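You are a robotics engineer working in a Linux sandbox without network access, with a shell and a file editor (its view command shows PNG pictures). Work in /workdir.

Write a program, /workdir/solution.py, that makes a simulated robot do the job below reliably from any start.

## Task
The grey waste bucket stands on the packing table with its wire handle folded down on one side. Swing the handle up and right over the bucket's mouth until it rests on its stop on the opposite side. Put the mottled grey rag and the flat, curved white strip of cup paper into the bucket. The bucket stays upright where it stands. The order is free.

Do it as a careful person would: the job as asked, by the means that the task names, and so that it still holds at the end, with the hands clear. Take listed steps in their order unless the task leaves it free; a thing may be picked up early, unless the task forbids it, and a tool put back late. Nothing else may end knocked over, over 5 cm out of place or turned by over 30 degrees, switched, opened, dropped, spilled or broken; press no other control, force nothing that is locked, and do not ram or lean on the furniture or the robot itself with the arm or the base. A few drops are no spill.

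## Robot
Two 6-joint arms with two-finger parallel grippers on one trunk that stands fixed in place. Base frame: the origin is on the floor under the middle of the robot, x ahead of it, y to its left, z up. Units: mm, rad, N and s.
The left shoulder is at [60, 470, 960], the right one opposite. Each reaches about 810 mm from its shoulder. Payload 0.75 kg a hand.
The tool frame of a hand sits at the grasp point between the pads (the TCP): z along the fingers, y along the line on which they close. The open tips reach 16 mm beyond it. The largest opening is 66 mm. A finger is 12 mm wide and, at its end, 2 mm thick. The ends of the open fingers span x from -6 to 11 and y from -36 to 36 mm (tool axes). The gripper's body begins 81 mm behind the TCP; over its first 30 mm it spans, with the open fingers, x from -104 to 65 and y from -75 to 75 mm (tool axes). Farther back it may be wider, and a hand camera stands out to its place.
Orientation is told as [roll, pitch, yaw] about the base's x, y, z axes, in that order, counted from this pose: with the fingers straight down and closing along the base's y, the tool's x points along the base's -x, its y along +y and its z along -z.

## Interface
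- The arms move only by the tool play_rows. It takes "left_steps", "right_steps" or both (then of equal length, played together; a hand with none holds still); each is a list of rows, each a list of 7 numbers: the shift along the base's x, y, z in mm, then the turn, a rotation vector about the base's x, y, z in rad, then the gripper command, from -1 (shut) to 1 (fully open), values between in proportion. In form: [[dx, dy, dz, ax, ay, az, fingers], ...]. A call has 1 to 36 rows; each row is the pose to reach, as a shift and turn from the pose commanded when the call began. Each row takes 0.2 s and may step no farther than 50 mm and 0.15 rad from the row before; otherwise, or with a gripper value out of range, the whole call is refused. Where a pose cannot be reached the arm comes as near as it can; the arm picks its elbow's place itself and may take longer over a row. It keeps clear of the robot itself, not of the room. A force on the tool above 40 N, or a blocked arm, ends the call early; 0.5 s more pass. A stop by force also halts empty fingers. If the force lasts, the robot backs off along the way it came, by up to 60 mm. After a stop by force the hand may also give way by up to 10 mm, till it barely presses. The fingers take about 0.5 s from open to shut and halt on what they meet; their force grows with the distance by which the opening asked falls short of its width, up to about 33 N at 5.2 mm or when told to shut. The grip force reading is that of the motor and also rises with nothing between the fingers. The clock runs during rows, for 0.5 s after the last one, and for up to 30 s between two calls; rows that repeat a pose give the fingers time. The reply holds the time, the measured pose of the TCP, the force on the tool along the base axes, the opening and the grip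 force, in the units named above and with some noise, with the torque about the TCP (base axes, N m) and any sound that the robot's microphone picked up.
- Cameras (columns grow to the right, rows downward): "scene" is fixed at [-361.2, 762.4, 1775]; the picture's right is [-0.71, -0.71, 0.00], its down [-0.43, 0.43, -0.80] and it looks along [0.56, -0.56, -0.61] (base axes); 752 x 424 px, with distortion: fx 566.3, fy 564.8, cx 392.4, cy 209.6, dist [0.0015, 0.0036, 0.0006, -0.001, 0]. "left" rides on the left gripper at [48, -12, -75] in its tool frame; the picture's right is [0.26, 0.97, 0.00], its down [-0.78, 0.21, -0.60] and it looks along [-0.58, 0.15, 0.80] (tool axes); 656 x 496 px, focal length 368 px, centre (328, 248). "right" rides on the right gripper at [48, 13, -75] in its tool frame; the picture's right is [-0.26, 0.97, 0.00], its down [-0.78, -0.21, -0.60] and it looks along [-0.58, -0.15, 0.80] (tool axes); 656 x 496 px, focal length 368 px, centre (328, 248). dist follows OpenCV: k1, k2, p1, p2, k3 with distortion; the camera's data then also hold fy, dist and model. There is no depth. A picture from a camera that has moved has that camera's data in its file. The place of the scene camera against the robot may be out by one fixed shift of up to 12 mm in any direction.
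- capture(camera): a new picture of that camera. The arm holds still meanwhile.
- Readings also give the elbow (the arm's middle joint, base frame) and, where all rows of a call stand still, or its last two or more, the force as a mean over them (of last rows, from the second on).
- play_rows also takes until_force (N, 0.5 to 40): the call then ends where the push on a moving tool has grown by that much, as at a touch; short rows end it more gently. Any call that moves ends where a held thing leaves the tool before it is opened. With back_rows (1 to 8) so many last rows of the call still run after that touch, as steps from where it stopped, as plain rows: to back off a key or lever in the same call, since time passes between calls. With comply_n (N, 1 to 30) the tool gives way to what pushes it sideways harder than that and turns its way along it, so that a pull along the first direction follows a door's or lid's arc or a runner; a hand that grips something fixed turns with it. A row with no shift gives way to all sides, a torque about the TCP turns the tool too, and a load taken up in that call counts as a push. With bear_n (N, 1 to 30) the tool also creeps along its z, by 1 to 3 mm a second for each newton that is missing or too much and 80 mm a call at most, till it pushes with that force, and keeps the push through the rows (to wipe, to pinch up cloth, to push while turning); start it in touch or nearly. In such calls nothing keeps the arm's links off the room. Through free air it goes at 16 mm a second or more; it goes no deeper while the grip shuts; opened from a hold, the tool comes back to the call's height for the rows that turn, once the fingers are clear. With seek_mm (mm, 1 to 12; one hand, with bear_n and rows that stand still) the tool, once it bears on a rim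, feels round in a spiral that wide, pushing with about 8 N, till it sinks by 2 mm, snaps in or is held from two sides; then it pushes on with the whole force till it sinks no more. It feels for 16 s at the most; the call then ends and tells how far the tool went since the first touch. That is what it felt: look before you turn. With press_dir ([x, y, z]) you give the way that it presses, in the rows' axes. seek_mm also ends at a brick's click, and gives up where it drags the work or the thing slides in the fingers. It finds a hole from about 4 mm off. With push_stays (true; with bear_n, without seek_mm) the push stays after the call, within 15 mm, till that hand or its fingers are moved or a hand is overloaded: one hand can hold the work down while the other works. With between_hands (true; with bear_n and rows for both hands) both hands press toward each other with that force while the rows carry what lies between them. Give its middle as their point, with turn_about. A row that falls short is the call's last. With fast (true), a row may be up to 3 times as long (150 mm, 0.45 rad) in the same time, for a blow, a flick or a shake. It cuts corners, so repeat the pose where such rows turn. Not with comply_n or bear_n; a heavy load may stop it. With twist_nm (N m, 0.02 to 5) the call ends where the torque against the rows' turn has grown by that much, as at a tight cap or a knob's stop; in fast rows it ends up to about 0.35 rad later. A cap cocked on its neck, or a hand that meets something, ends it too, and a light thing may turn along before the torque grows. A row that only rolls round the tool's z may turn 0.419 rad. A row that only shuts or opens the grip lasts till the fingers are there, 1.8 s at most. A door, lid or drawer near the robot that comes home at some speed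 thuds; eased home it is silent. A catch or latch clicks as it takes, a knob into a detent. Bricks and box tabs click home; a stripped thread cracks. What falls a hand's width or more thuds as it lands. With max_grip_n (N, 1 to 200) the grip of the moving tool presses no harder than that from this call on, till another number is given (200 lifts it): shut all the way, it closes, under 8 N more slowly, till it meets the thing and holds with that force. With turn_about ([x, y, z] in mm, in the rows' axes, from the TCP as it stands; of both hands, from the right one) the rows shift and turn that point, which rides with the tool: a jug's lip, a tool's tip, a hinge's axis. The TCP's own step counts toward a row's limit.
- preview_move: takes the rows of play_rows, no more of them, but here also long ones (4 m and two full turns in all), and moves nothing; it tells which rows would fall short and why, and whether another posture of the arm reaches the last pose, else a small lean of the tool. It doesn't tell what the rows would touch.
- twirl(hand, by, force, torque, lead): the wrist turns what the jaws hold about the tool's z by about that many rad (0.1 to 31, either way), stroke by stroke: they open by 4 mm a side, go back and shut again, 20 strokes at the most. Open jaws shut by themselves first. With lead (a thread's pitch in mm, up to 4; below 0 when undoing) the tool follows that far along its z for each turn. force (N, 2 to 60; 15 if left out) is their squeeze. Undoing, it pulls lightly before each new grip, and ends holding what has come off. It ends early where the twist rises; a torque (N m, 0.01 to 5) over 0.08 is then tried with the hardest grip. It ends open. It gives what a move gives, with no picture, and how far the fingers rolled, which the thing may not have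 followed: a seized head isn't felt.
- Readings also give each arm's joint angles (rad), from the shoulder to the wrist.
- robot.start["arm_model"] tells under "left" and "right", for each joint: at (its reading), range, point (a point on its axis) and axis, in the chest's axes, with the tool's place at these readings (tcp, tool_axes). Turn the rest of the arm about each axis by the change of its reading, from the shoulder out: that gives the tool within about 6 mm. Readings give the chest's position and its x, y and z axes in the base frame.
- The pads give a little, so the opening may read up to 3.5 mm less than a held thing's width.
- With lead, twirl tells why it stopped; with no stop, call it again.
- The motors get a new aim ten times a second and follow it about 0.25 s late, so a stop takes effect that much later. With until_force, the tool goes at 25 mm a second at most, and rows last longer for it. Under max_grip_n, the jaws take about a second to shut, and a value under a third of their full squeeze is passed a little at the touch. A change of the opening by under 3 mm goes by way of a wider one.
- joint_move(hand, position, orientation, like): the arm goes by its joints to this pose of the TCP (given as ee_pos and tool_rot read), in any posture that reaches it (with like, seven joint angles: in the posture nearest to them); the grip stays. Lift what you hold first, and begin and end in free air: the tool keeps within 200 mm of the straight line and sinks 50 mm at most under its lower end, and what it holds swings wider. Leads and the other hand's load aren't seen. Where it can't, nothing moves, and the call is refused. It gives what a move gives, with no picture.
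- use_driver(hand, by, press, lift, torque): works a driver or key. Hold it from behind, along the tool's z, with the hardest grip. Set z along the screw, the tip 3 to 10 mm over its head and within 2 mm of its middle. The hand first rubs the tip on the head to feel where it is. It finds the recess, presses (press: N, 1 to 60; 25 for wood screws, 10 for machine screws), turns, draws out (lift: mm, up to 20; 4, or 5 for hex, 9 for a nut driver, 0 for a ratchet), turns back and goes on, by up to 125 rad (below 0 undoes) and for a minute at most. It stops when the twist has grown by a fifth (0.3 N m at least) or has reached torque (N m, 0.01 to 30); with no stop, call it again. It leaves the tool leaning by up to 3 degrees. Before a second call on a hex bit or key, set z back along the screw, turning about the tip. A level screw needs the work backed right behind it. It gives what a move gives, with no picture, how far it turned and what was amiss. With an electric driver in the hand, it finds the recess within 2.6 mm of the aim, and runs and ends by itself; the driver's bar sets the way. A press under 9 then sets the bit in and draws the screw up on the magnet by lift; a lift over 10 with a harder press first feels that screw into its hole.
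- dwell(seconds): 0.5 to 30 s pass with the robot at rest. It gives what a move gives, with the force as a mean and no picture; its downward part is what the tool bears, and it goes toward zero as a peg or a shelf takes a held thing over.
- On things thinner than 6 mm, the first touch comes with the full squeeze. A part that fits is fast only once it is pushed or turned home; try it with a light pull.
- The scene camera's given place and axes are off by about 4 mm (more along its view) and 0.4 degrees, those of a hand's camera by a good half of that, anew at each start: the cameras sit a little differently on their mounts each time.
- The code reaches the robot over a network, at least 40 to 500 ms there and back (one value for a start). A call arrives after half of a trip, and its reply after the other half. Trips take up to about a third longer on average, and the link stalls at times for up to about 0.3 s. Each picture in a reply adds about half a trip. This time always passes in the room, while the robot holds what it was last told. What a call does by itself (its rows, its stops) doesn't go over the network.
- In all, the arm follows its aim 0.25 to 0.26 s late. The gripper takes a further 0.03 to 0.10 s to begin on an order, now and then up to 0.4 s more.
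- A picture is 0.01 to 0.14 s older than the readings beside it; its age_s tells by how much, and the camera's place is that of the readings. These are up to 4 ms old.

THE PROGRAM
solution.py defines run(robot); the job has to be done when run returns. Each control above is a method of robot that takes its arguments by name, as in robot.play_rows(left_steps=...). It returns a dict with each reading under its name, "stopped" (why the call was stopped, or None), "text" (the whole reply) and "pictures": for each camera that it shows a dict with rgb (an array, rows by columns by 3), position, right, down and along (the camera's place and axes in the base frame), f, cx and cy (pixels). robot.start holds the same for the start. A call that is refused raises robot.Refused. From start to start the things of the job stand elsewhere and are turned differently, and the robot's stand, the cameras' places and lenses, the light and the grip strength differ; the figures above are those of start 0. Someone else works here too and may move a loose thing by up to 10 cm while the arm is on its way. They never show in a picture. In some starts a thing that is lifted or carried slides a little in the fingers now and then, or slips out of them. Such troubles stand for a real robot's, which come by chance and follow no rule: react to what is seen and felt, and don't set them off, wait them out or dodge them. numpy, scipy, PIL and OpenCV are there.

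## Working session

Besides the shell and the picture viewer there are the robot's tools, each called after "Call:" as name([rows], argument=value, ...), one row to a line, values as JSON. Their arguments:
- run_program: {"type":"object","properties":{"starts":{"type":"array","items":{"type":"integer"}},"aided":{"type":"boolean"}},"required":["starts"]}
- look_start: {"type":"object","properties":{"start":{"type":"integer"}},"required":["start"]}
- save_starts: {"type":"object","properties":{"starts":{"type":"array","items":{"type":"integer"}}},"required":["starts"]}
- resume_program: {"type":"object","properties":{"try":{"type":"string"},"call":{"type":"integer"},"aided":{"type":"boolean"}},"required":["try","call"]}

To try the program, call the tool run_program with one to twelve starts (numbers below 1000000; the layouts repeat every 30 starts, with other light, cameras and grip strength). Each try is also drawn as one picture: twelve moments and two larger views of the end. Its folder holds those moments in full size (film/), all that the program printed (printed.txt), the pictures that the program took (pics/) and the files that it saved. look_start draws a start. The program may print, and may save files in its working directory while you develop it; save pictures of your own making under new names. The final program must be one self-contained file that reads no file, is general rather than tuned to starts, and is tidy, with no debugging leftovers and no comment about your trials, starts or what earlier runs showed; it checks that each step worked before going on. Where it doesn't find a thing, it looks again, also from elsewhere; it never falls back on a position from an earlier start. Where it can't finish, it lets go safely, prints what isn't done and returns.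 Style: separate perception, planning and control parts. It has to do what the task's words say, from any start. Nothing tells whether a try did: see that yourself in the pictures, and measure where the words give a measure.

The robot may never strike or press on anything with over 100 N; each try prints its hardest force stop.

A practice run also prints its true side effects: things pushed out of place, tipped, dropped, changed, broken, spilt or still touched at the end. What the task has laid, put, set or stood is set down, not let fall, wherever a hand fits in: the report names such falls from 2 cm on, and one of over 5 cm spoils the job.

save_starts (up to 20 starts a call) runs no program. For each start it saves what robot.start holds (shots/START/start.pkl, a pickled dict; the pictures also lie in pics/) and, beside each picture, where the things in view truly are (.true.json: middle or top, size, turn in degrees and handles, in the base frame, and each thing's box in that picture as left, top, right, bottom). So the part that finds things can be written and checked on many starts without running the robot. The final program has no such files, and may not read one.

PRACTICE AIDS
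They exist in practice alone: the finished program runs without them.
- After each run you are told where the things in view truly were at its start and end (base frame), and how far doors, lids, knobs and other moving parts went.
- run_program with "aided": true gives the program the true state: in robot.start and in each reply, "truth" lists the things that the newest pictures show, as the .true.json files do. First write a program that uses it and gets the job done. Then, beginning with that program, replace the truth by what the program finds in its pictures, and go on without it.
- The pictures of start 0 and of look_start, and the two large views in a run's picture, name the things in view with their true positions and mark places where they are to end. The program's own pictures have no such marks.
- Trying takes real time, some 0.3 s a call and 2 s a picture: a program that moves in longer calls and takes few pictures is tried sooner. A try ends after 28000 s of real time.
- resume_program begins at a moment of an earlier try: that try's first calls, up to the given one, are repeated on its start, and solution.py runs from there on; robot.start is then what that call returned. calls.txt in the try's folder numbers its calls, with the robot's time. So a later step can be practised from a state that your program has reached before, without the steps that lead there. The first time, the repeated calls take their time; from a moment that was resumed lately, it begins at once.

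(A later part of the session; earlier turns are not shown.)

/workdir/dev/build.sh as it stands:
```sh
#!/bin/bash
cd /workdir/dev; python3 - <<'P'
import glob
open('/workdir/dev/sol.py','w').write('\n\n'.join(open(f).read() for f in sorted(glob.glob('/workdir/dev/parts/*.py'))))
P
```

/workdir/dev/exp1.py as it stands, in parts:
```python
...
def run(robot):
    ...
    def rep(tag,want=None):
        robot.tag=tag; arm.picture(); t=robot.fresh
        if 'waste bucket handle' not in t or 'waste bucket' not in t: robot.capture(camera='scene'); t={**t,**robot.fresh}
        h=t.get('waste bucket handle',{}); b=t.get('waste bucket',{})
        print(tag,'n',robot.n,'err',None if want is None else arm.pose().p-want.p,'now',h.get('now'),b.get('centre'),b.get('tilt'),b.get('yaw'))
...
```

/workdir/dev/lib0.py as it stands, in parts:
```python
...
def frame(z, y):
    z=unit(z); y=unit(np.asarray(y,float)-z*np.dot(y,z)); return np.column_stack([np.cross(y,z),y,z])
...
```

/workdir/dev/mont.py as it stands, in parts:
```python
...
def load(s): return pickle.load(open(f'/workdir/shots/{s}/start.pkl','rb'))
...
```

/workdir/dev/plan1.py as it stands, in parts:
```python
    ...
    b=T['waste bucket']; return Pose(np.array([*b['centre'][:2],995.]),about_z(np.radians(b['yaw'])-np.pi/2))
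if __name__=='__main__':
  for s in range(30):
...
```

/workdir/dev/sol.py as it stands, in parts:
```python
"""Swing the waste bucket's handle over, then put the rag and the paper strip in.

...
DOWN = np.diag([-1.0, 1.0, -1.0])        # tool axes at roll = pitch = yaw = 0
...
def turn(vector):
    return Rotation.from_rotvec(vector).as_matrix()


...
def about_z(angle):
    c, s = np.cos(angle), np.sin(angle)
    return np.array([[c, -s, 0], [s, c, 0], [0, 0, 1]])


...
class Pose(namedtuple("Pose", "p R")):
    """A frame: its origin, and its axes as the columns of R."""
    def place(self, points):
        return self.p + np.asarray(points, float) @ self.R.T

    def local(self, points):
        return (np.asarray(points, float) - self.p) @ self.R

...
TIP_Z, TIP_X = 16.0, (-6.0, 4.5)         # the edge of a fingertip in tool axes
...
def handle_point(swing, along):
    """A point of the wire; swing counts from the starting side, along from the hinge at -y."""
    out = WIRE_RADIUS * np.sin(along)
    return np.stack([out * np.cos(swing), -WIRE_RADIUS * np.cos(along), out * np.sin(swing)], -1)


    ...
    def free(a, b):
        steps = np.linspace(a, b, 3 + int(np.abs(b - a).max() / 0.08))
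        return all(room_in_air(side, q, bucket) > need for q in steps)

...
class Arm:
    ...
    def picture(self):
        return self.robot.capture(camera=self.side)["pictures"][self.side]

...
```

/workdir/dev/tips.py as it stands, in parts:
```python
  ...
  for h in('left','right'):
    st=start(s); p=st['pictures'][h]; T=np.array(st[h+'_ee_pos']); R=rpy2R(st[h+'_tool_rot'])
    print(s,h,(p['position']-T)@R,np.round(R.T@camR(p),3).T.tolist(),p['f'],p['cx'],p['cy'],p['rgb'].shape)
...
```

View /workdir/v/a.png

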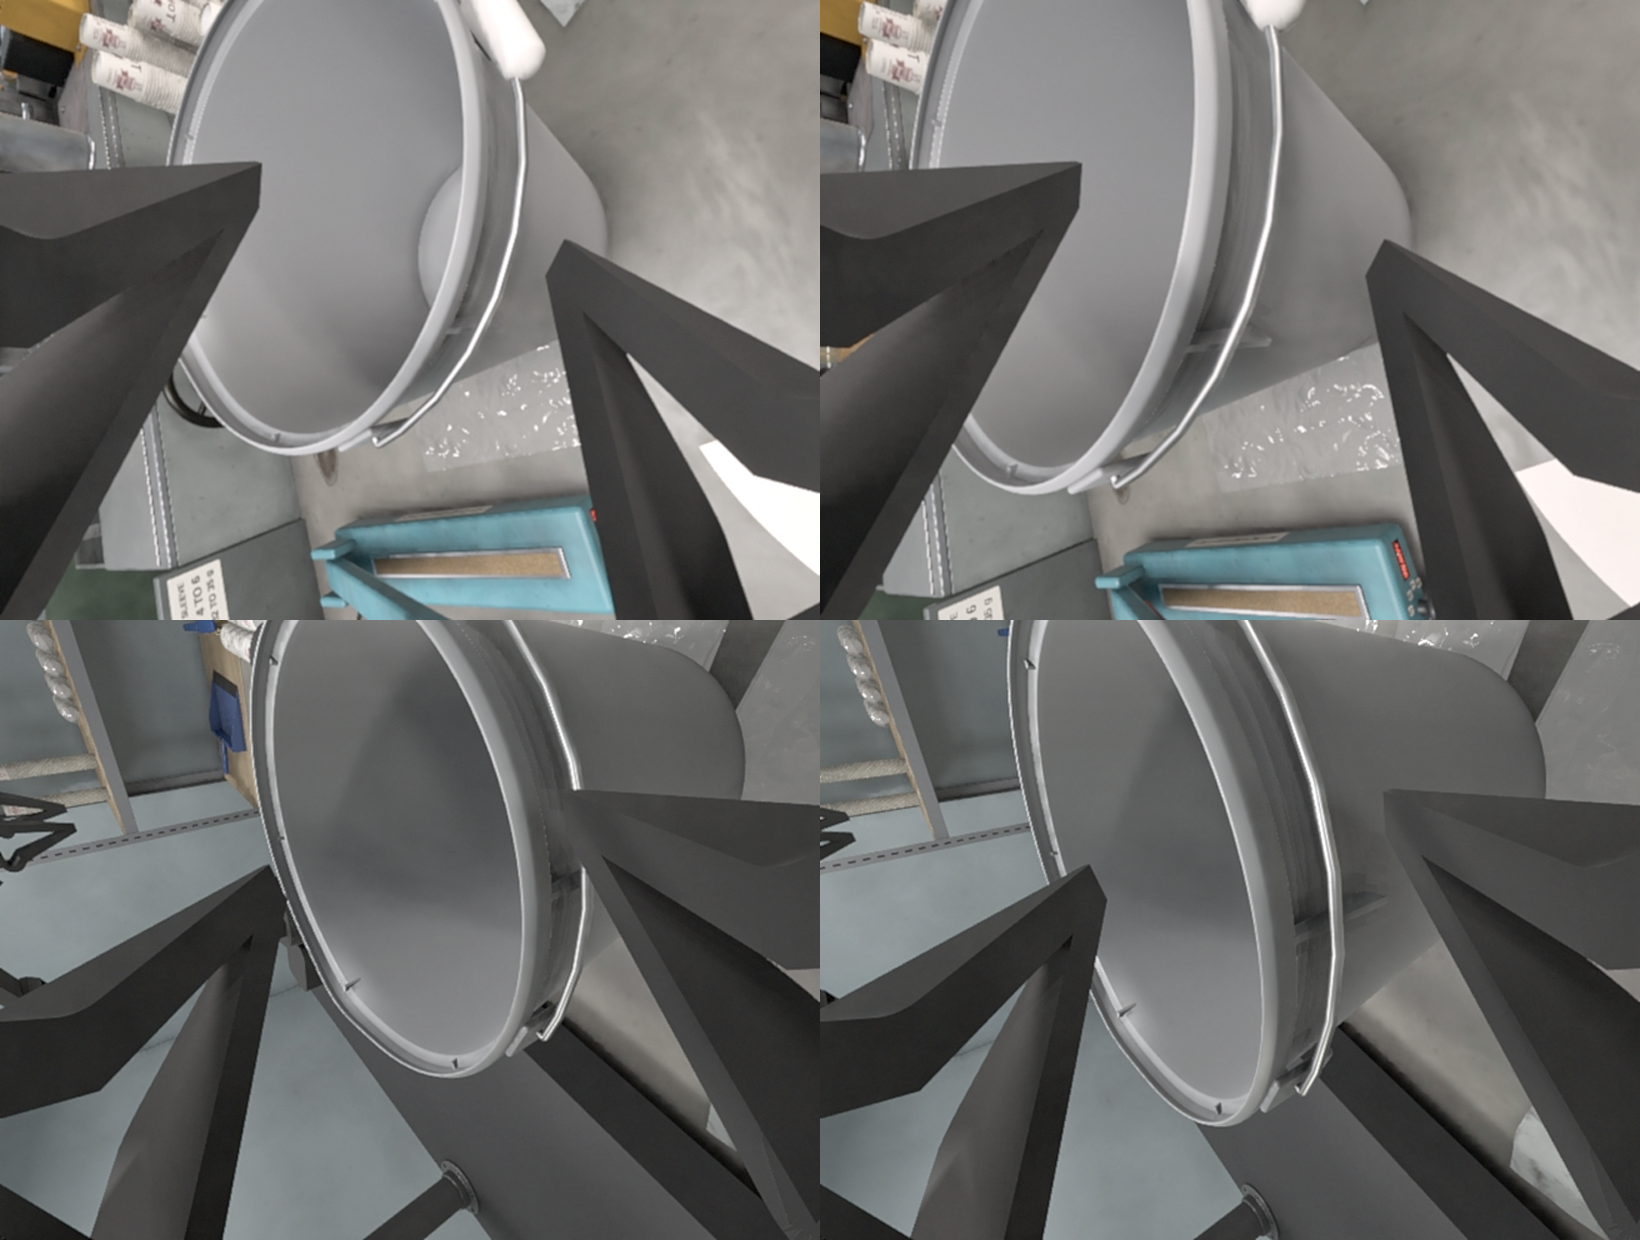

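View /workdir/v/b.png

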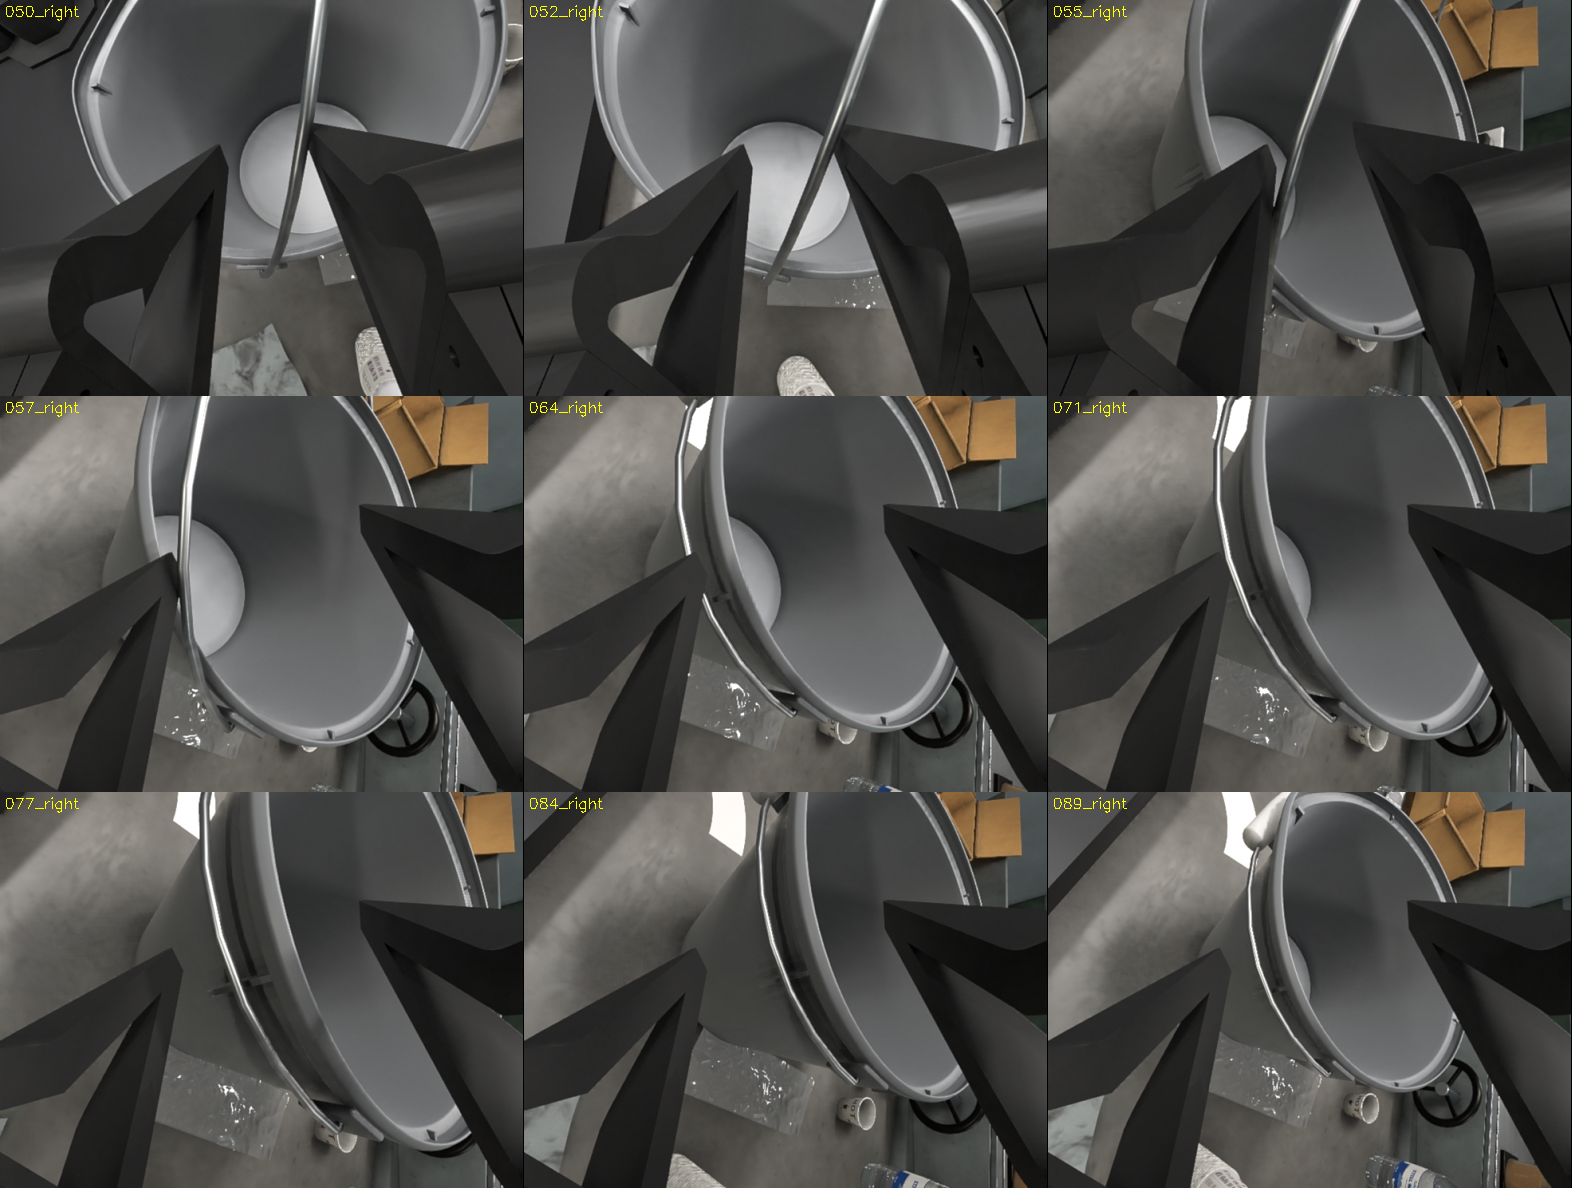

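```bash
cd /workdir/dev; cat > parts/b_see.py <<'EOF'
# =============================================================================
# Perception
# =============================================================================

# What the open fingers hide of the left hand's picture; the right one is its mirror image.
FINGER_OUTLINES = ([(0, 145), (211, 134), (209, 165), (10, 496), (0, 496)],
                   [(458, 197), (656, 315), (656, 496), (497, 496), (446, 220)])


class View:
    """A picture together with its camera."""

    def __init__(self, picture, side=None):
        self.side = side
        self.rgb = np.asarray(picture["rgb"])[..., :3].astype(np.float32)
        self.frame = Pose(np.array(picture["position"], float),
                          np.column_stack([picture["right"], picture["down"], picture["along"]]))
        self.focal = np.array([picture["f"], picture.get("fy") or picture["f"]], float)
        self.centre = np.array([picture["cx"], picture["cy"]], float)
        self.dist = np.array(picture["dist"], float) if picture.get("dist") is not None else None
        self.free = np.ones(self.rgb.shape[:2], np.uint8)
        if side:
            cv2.fillPoly(self.free, [np.array(outline) for outline in FINGER_OUTLINES], 0)
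            self.free = cv2.erode(self.free, np.ones((23, 23), np.uint8))[:, ::1 if side == "left" else -1]
        self.free[:3] = self.free[-3:] = self.free[:, :3] = self.free[:, -3:] = 0
        self._blurred = {}

    def pixels(self, local):
        """Where points, given in the camera's frame, lie in the picture."""
        flat = local[..., :2] / np.maximum(local[..., 2:], 1.0)
        if self.dist is not None:
            k1, k2, p1, p2, k3 = self.dist
            x, y = flat[..., 0], flat[..., 1]
            r = np.minimum(x * x + y * y, 2.0)
            gain = 1 + r * (k1 + r * (k2 + r * k3))
            flat = np.stack([x * gain + 2 * p1 * x * y + p2 * (r + 2 * x * x),
                             y * gain + 2 * p2 * x * y + p1 * (r + 2 * y * y)], -1)
        return flat * self.focal + self.centre

    def project(self, points):
        return self.pixels(self.frame.local(points))

    def shows(self, pixels):
        rows, columns = self.free.shape
        return self.free[np.clip(pixels[..., 1], 0, rows - 1).astype(int),
                         np.clip(pixels[..., 0], 0, columns - 1).astype(int)] > 0

    def brightness(self, pixels, blur):
        """Log brightness at these places, so that differences are contrasts."""
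        if blur not in self._blurred:
            self._blurred[blur] = gaussian_filter(np.log(self.rgb.mean(2) + 12), blur)
        return map_coordinates(self._blurred[blur], [pixels[..., 1], pixels[..., 0]], order=1, mode="nearest")
EOF
./build.sh; cat > data.py <<'EOF'
from sol import *
import pickle,glob
np.set_printoptions(precision=1,suppress=True,linewidth=170)
def bpose(b): return Pose(np.array([*b['centre'][:2],995.]),about_z(np.radians(b['yaw'])-np.pi/2))
def rpose(l,h): return Pose(np.array(l[h+'_ee_pos'],float),Rotation.from_euler('xyz',l[h+'_tool_rot']).as_matrix()@DOWN)
def shots(run):
    out=[]
    for l in pickle.load(open(f'/workdir/runs/{run}/log.pkl','rb')):
        if 'call' in l:
            if l['call']!='capture' or l['args']['camera']=='scene': continue
            h=l['args']['camera']; pic=l['rep']['pictures'][h]; tool=rpose(l['last'],h)
        else: h=l['h']; pic=l['pic']; tool=Pose(*l['pose'])
        T=l['truth']; now=T.get('waste bucket handle',{}).get('now',93)
        out.append(dict(run=run,tag=l['tag'],side=h,pic=pic,tool=tool,B=bpose(T['waste bucket']) if 'waste bucket' in T else None,swing=np.radians(90-now),truth=T,n=l.get('n')))
    return out
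def ring(r,z,a): return np.stack([r*np.cos(a),r*np.sin(a),z+0*a],-1)
def draw(v,curves,sc=1.0,gam=.7,text=''):
    im=cv2.resize((255*(v.rgb[...,::-1]/255)**gam).astype(np.uint8),None,fx=sc,fy=sc,interpolation=cv2.INTER_CUBIC)
    for P,col in curves:
        for u in v.project(P):
            if np.abs(u).max()<2000: cv2.circle(im,tuple(np.round(((u+.5)*sc-.5)*8).astype(int)),8,col,-1,cv2.LINE_AA,3)
    cv2.putText(im,text,(4,16),0,.5,(0,255,255)); return im
def grid(ims,cols,path='/workdir/v/a.png'):
    H=max(i.shape[0] for i in ims); W=max(i.shape[1] for i in ims); ims=[np.pad(i,((0,H-i.shape[0]),(0,W-i.shape[1]),(0,0))) for i in ims]
    while len(ims)%cols: ims.append(0*ims[0])
    cv2.imwrite(path,np.vstack([np.hstack(ims[i:i+cols]) for i in range(0,len(ims),cols)]))
EOF
cat > fit4.py <<'EOF'
from data import *
A=np.radians(np.r_[-150:151:4.]); RID=ring(136.8,20.5,A); RT=np.stack([-np.sin(A),np.cos(A),0*A],-1)
def wire(sw,n=8):
    k=handle_point(sw,np.radians(np.r_[0:73:18.])); P=np.vstack([np.linspace(a,b,n,endpoint=False)+(b-a)/n/2 for a,b in zip(k,k[1:])]); T=np.repeat(np.diff(k,axis=0),n,0); return P,T/np.linalg.norm(T,axis=1)[:,None]
def score(v,B,tool,xs,sw,hinge,blur):
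    W,WT=wire(sw); W=W*[1,-hinge,1]; WT=WT*[1,-hinge,1]; tot=0
    Rs=Rotation.from_rotvec(xs[:,:3]).as_matrix()
    for P,T,w,d in((RID,RT,1,max(2,1.6*blur)),(W,WT,1,None)):
        def loc(P): return v.frame.local(np.einsum('nij,pj->npi',Rs,B.place(P)-tool.p)+tool.p+xs[:,None,3:])
        l=loc(P); u=v.pixels(l); t=v.pixels(loc(P+T))-u; n=t[...,::-1]*[1,-1]/np.linalg.norm(t,axis=-1,keepdims=True)
        if d is None: d=np.maximum(1.6*blur,3*368/l[...,2:])
        c=v.brightness(u,blur); r=2*c-v.brightness(u+d*n,blur)-v.brightness(u-d*n,blur)
        tot=tot+w*(np.tanh(r/.5)*v.shows(u)).sum(1)
    return tot
def cem(v,B,tool,sw,hinge,sig=np.r_[.04,.04,.04,6,6,6],x0=np.zeros(6),seed=0):
    rng=np.random.default_rng(seed); xs=x0+rng.normal(size=(3000,6))*sig
    for blur in(5,4,3,3,2,2,1.5,1.5,1,1,1,1):
        s=score(v,B,tool,xs,sw,hinge,blur)-.5*(((xs-x0)/sig)**2).sum(1)*.3; e=xs[np.argsort(-s)[:60]]; C=np.cov(e.T)+np.diag((sig*.01)**2)
        xs=np.vstack([e,e[rng.integers(0,60,800)]+rng.multivariate_normal(np.zeros(6),C*.4,800)])
    return e[0],s.max()
def apply(B,tool,x): E=turn(x[:3]); return Pose(E@(B.p-tool.p)+tool.p+x[3:],E@B.R)
if __name__=='__main__':
    out=[];ims=[]
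    for run,hinge in(('006_start7',-1),('006_start2',-1)):
        x=np.zeros(6)
        for i,d in enumerate(shots(run)):
            if d['tag'].startswith('fork'): continue
            v=View(d['pic'],d['side']); x,s=cem(v,d['B'],d['tool'],d['swing'],hinge); F=d['F']=apply(d['B'],d['tool'],x); out.append(d)
            tips=F.local(d['tool'].place([[a,b,16] for a in TIP_X for b in(-33,33)])); k=tips[tips[:,2].argsort()[:2]]; k=k[np.hypot(k[:,0],k[:,1]).argmin()]
            print(run,d['tag'],round(s),np.degrees(x[:3]),x[3:],'tip r %.1f z %.1f'%(np.hypot(*k[:2]),k[2]))
            if d['tag'] in('hover','pre','under','up1','dn2','out'): ims.append(draw(v,[(F.place(RID),(0,0,255)),(F.place(wire(d['swing'])[0]),(0,255,0)),(F.place(ring(101.5,-241,A)),(255,0,0))],.8,text=d['tag']))
    grid(ims,3); pickle.dump(out,open('fit4.pkl','wb'))
EOF
time python3 fit4.py
```

```text
006_start7 hover 57 [-2.9 -0.6  0.7] [ 0.3  6.8 -3.5] tip r 187.8 z 55.6
006_start7 pre 70 [ 0.1 -0.9 -1.6] [-1.3 -1.6 -2.4] tip r 178.9 z 12.4
006_start7 near 60 [ 0.  -1.  -1.7] [-0.1 -1.9 -1.8] tip r 152.5 z -3.8
006_start7 under 53 [ 0.1 -0.8 -5.4] [-7.1 -4.7 -2. ] tip r 136.3 z -19.4
006_start7 up0 53 [-0.  -1.   2.3] [ 6.9  4.3 -1.8] tip r 136.9 z 1.8
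006_start7 up1 57 [-0.1 -1.   2. ] [ 6.4  4.6 -1.9] tip r 141.0 z 12.4
006_start7 up2 60 [ 0.  -1.1  0.1] [ 2.3  1.9 -2.1] tip r 140.3 z 28.3
006_start7 in 60 [-0.3 -1.4  0.3] [ 3.7  1.6 -0.2] tip r 133.5 z 42.0
006_start7 open 46 [-0.3 -0.8 -0.6] [5.9 2.9 1.7] tip r 137.1 z 31.1
006_start7 dn2 42 [-3.5 -2.3  3.3] [14.1 -0.5 -3.5] tip r 156.9 z 27.6
006_start7 dn1 44 [-0.3 -0.5 -2.1] [1.8 4.7 2.1] tip r 155.9 z 10.3
006_start7 dn0 47 [-3.2 -0.4  0.2] [10.9  0.5 -1.3] tip r 158.5 z -18.7
006_start7 out 53 [-3.2 -0.7  0. ] [11.3  3.6 -0.6] tip r 198.4 z 10.4
006_start7 away 56 [-2.9 -2.8  0.5] [ 9.9  5.9 -6.1] tip r 205.2 z 67.6
006_start2 hover 60 [-0.8 -1.1  1.7] [ 2.  -5.6  4.4] tip r 189.8 z 56.0
006_start2 pre 55 [-0.6 -1.2  1.8] [ 2.3 -4.8  3.7] tip r 184.4 z 6.4
006_start2 near 50 [-0.4 -1.1 -1.8] [8.3 3.  3.8] tip r 160.6 z -14.5
006_start2 under 47 [-0.3 -1.4 -1.3] [7.9 1.8 3. ] tip r 144.4 z -24.3
006_start2 up0 50 [-0.4 -1.  -1.5] [7.4 1.7 4.7] tip r 146.8 z -7.2
006_start2 up1 48 [-0.4 -0.9 -0.6] [6.5 0.2 5.1] tip r 145.6 z 8.5
006_start2 up2 48 [-0.4 -0.8 -1.5] [7.5 1.4 5.8] tip r 147.9 z 17.8
006_start2 in 37 [-0.9 -1.6 -1.3] [7.3 2.1 2.5] tip r 129.9 z 31.8
006_start2 open 47 [-0.9 -0.9  1.7] [12.4  5.5  1.4] tip r 108.5 z 30.7
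006_start2 dn2 42 [2.1 1.4 3.5] [14.  -9.   7.7] tip r 140.4 z 17.0
006_start2 dn1 38 [0.3 2.3 4.6] [10.8 -4.9  2.8] tip r 140.2 z 16.6
real	0m13.912s
user	0m12.970s
sys	0m0.423s
```

View /workdir/v/a.png

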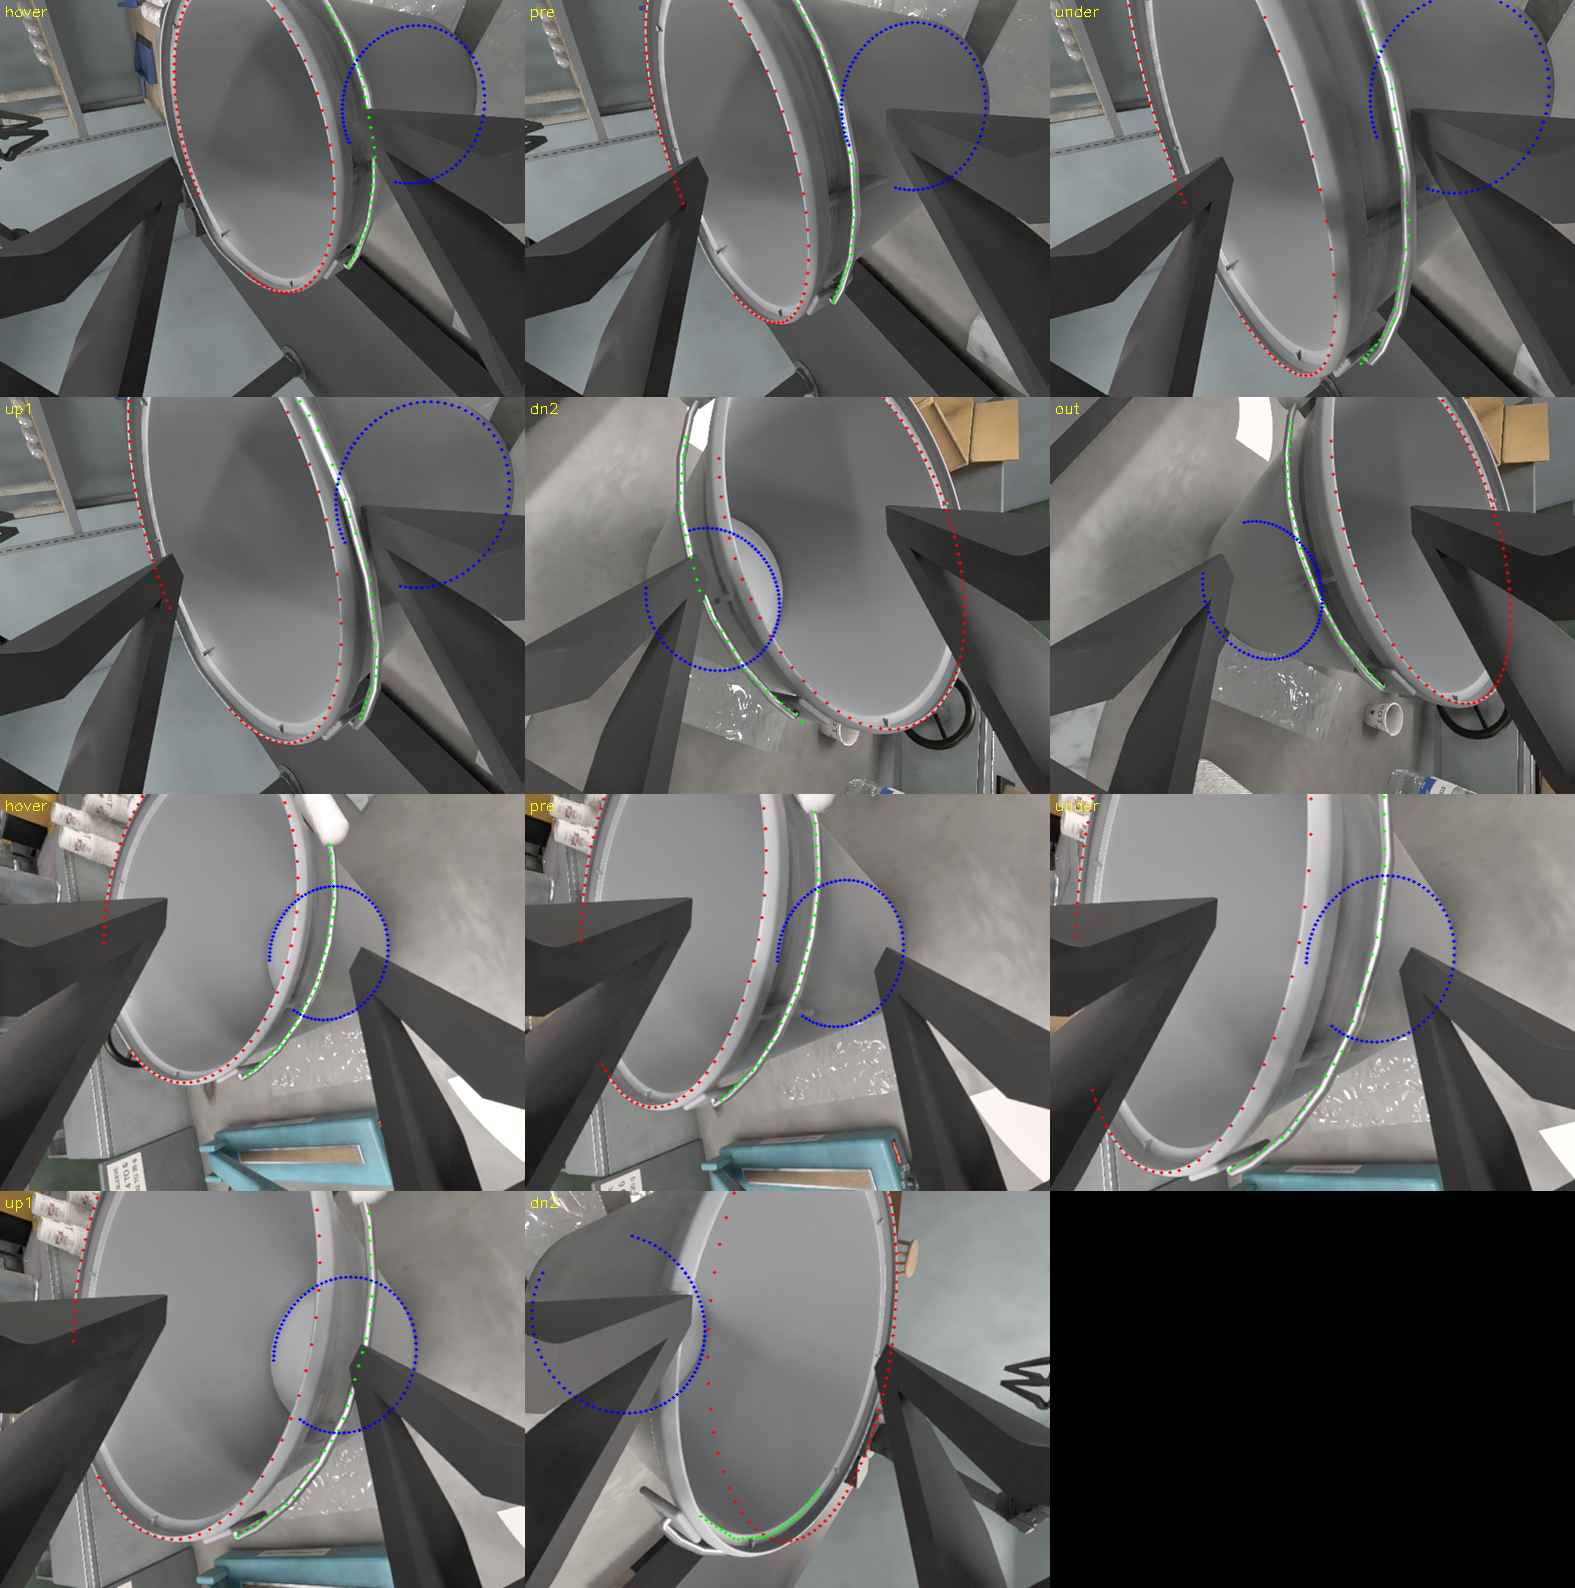

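```bash
cd /workdir/dev; cat > fit5.py <<'EOF'
from fit4 import *
D=pickle.load(open('fit4.pkl','rb'))
ims=[]
for d in D:
    if (d['run'][-1],d['tag']) not in(('7','pre'),('7','under'),('2','hover'),('2','near'),('7','dn1')): continue
    v=View(d['pic'],d['side']); F=d['F']; g=v.rgb.mean(2)
    a=np.radians(np.arange(-180,180,.25)); P=F.place(ring(136.8,20.5,a)); T=np.stack([-np.sin(a),np.cos(a),0*a],-1)@F.R.T
    N=np.cross(T,v.frame.p-P); N/=np.linalg.norm(N,axis=1)[:,None]
    s=np.arange(-14,34,.25); u=v.project(P[None]+s[:,None,None]*N[None]*np.sign(N[:,2:]@np.ones((1,1))*0+1))
    im=map_coordinates(g,[u[...,1],u[...,0]],order=1)*v.shows(u); im=cv2.cvtColor((255*(im/255)**.7).astype(np.uint8),cv2.COLOR_GRAY2BGR)
    for r in(-10,0,10,20,30): im[int((r+14)/.25),::8]=(0,0,255)
    c=F.local(v.frame.p); vr=np.cos(a)*c[0]+np.sin(a)*c[1]-136.8; al=np.degrees(np.arctan2(c[2]-20.5,vr))
    for k in range(0,1440,60): cv2.putText(im,'%d'%al[k],(k,12),0,.4,(0,255,255)); cv2.putText(im,'%d'%(k/4-180),(k,188),0,.35,(0,255,0))
    ims.append(im)
cv2.imwrite('/workdir/v/a.png',np.vstack(ims))
EOF
python3 fit5.py
```

```text
(no output)
```

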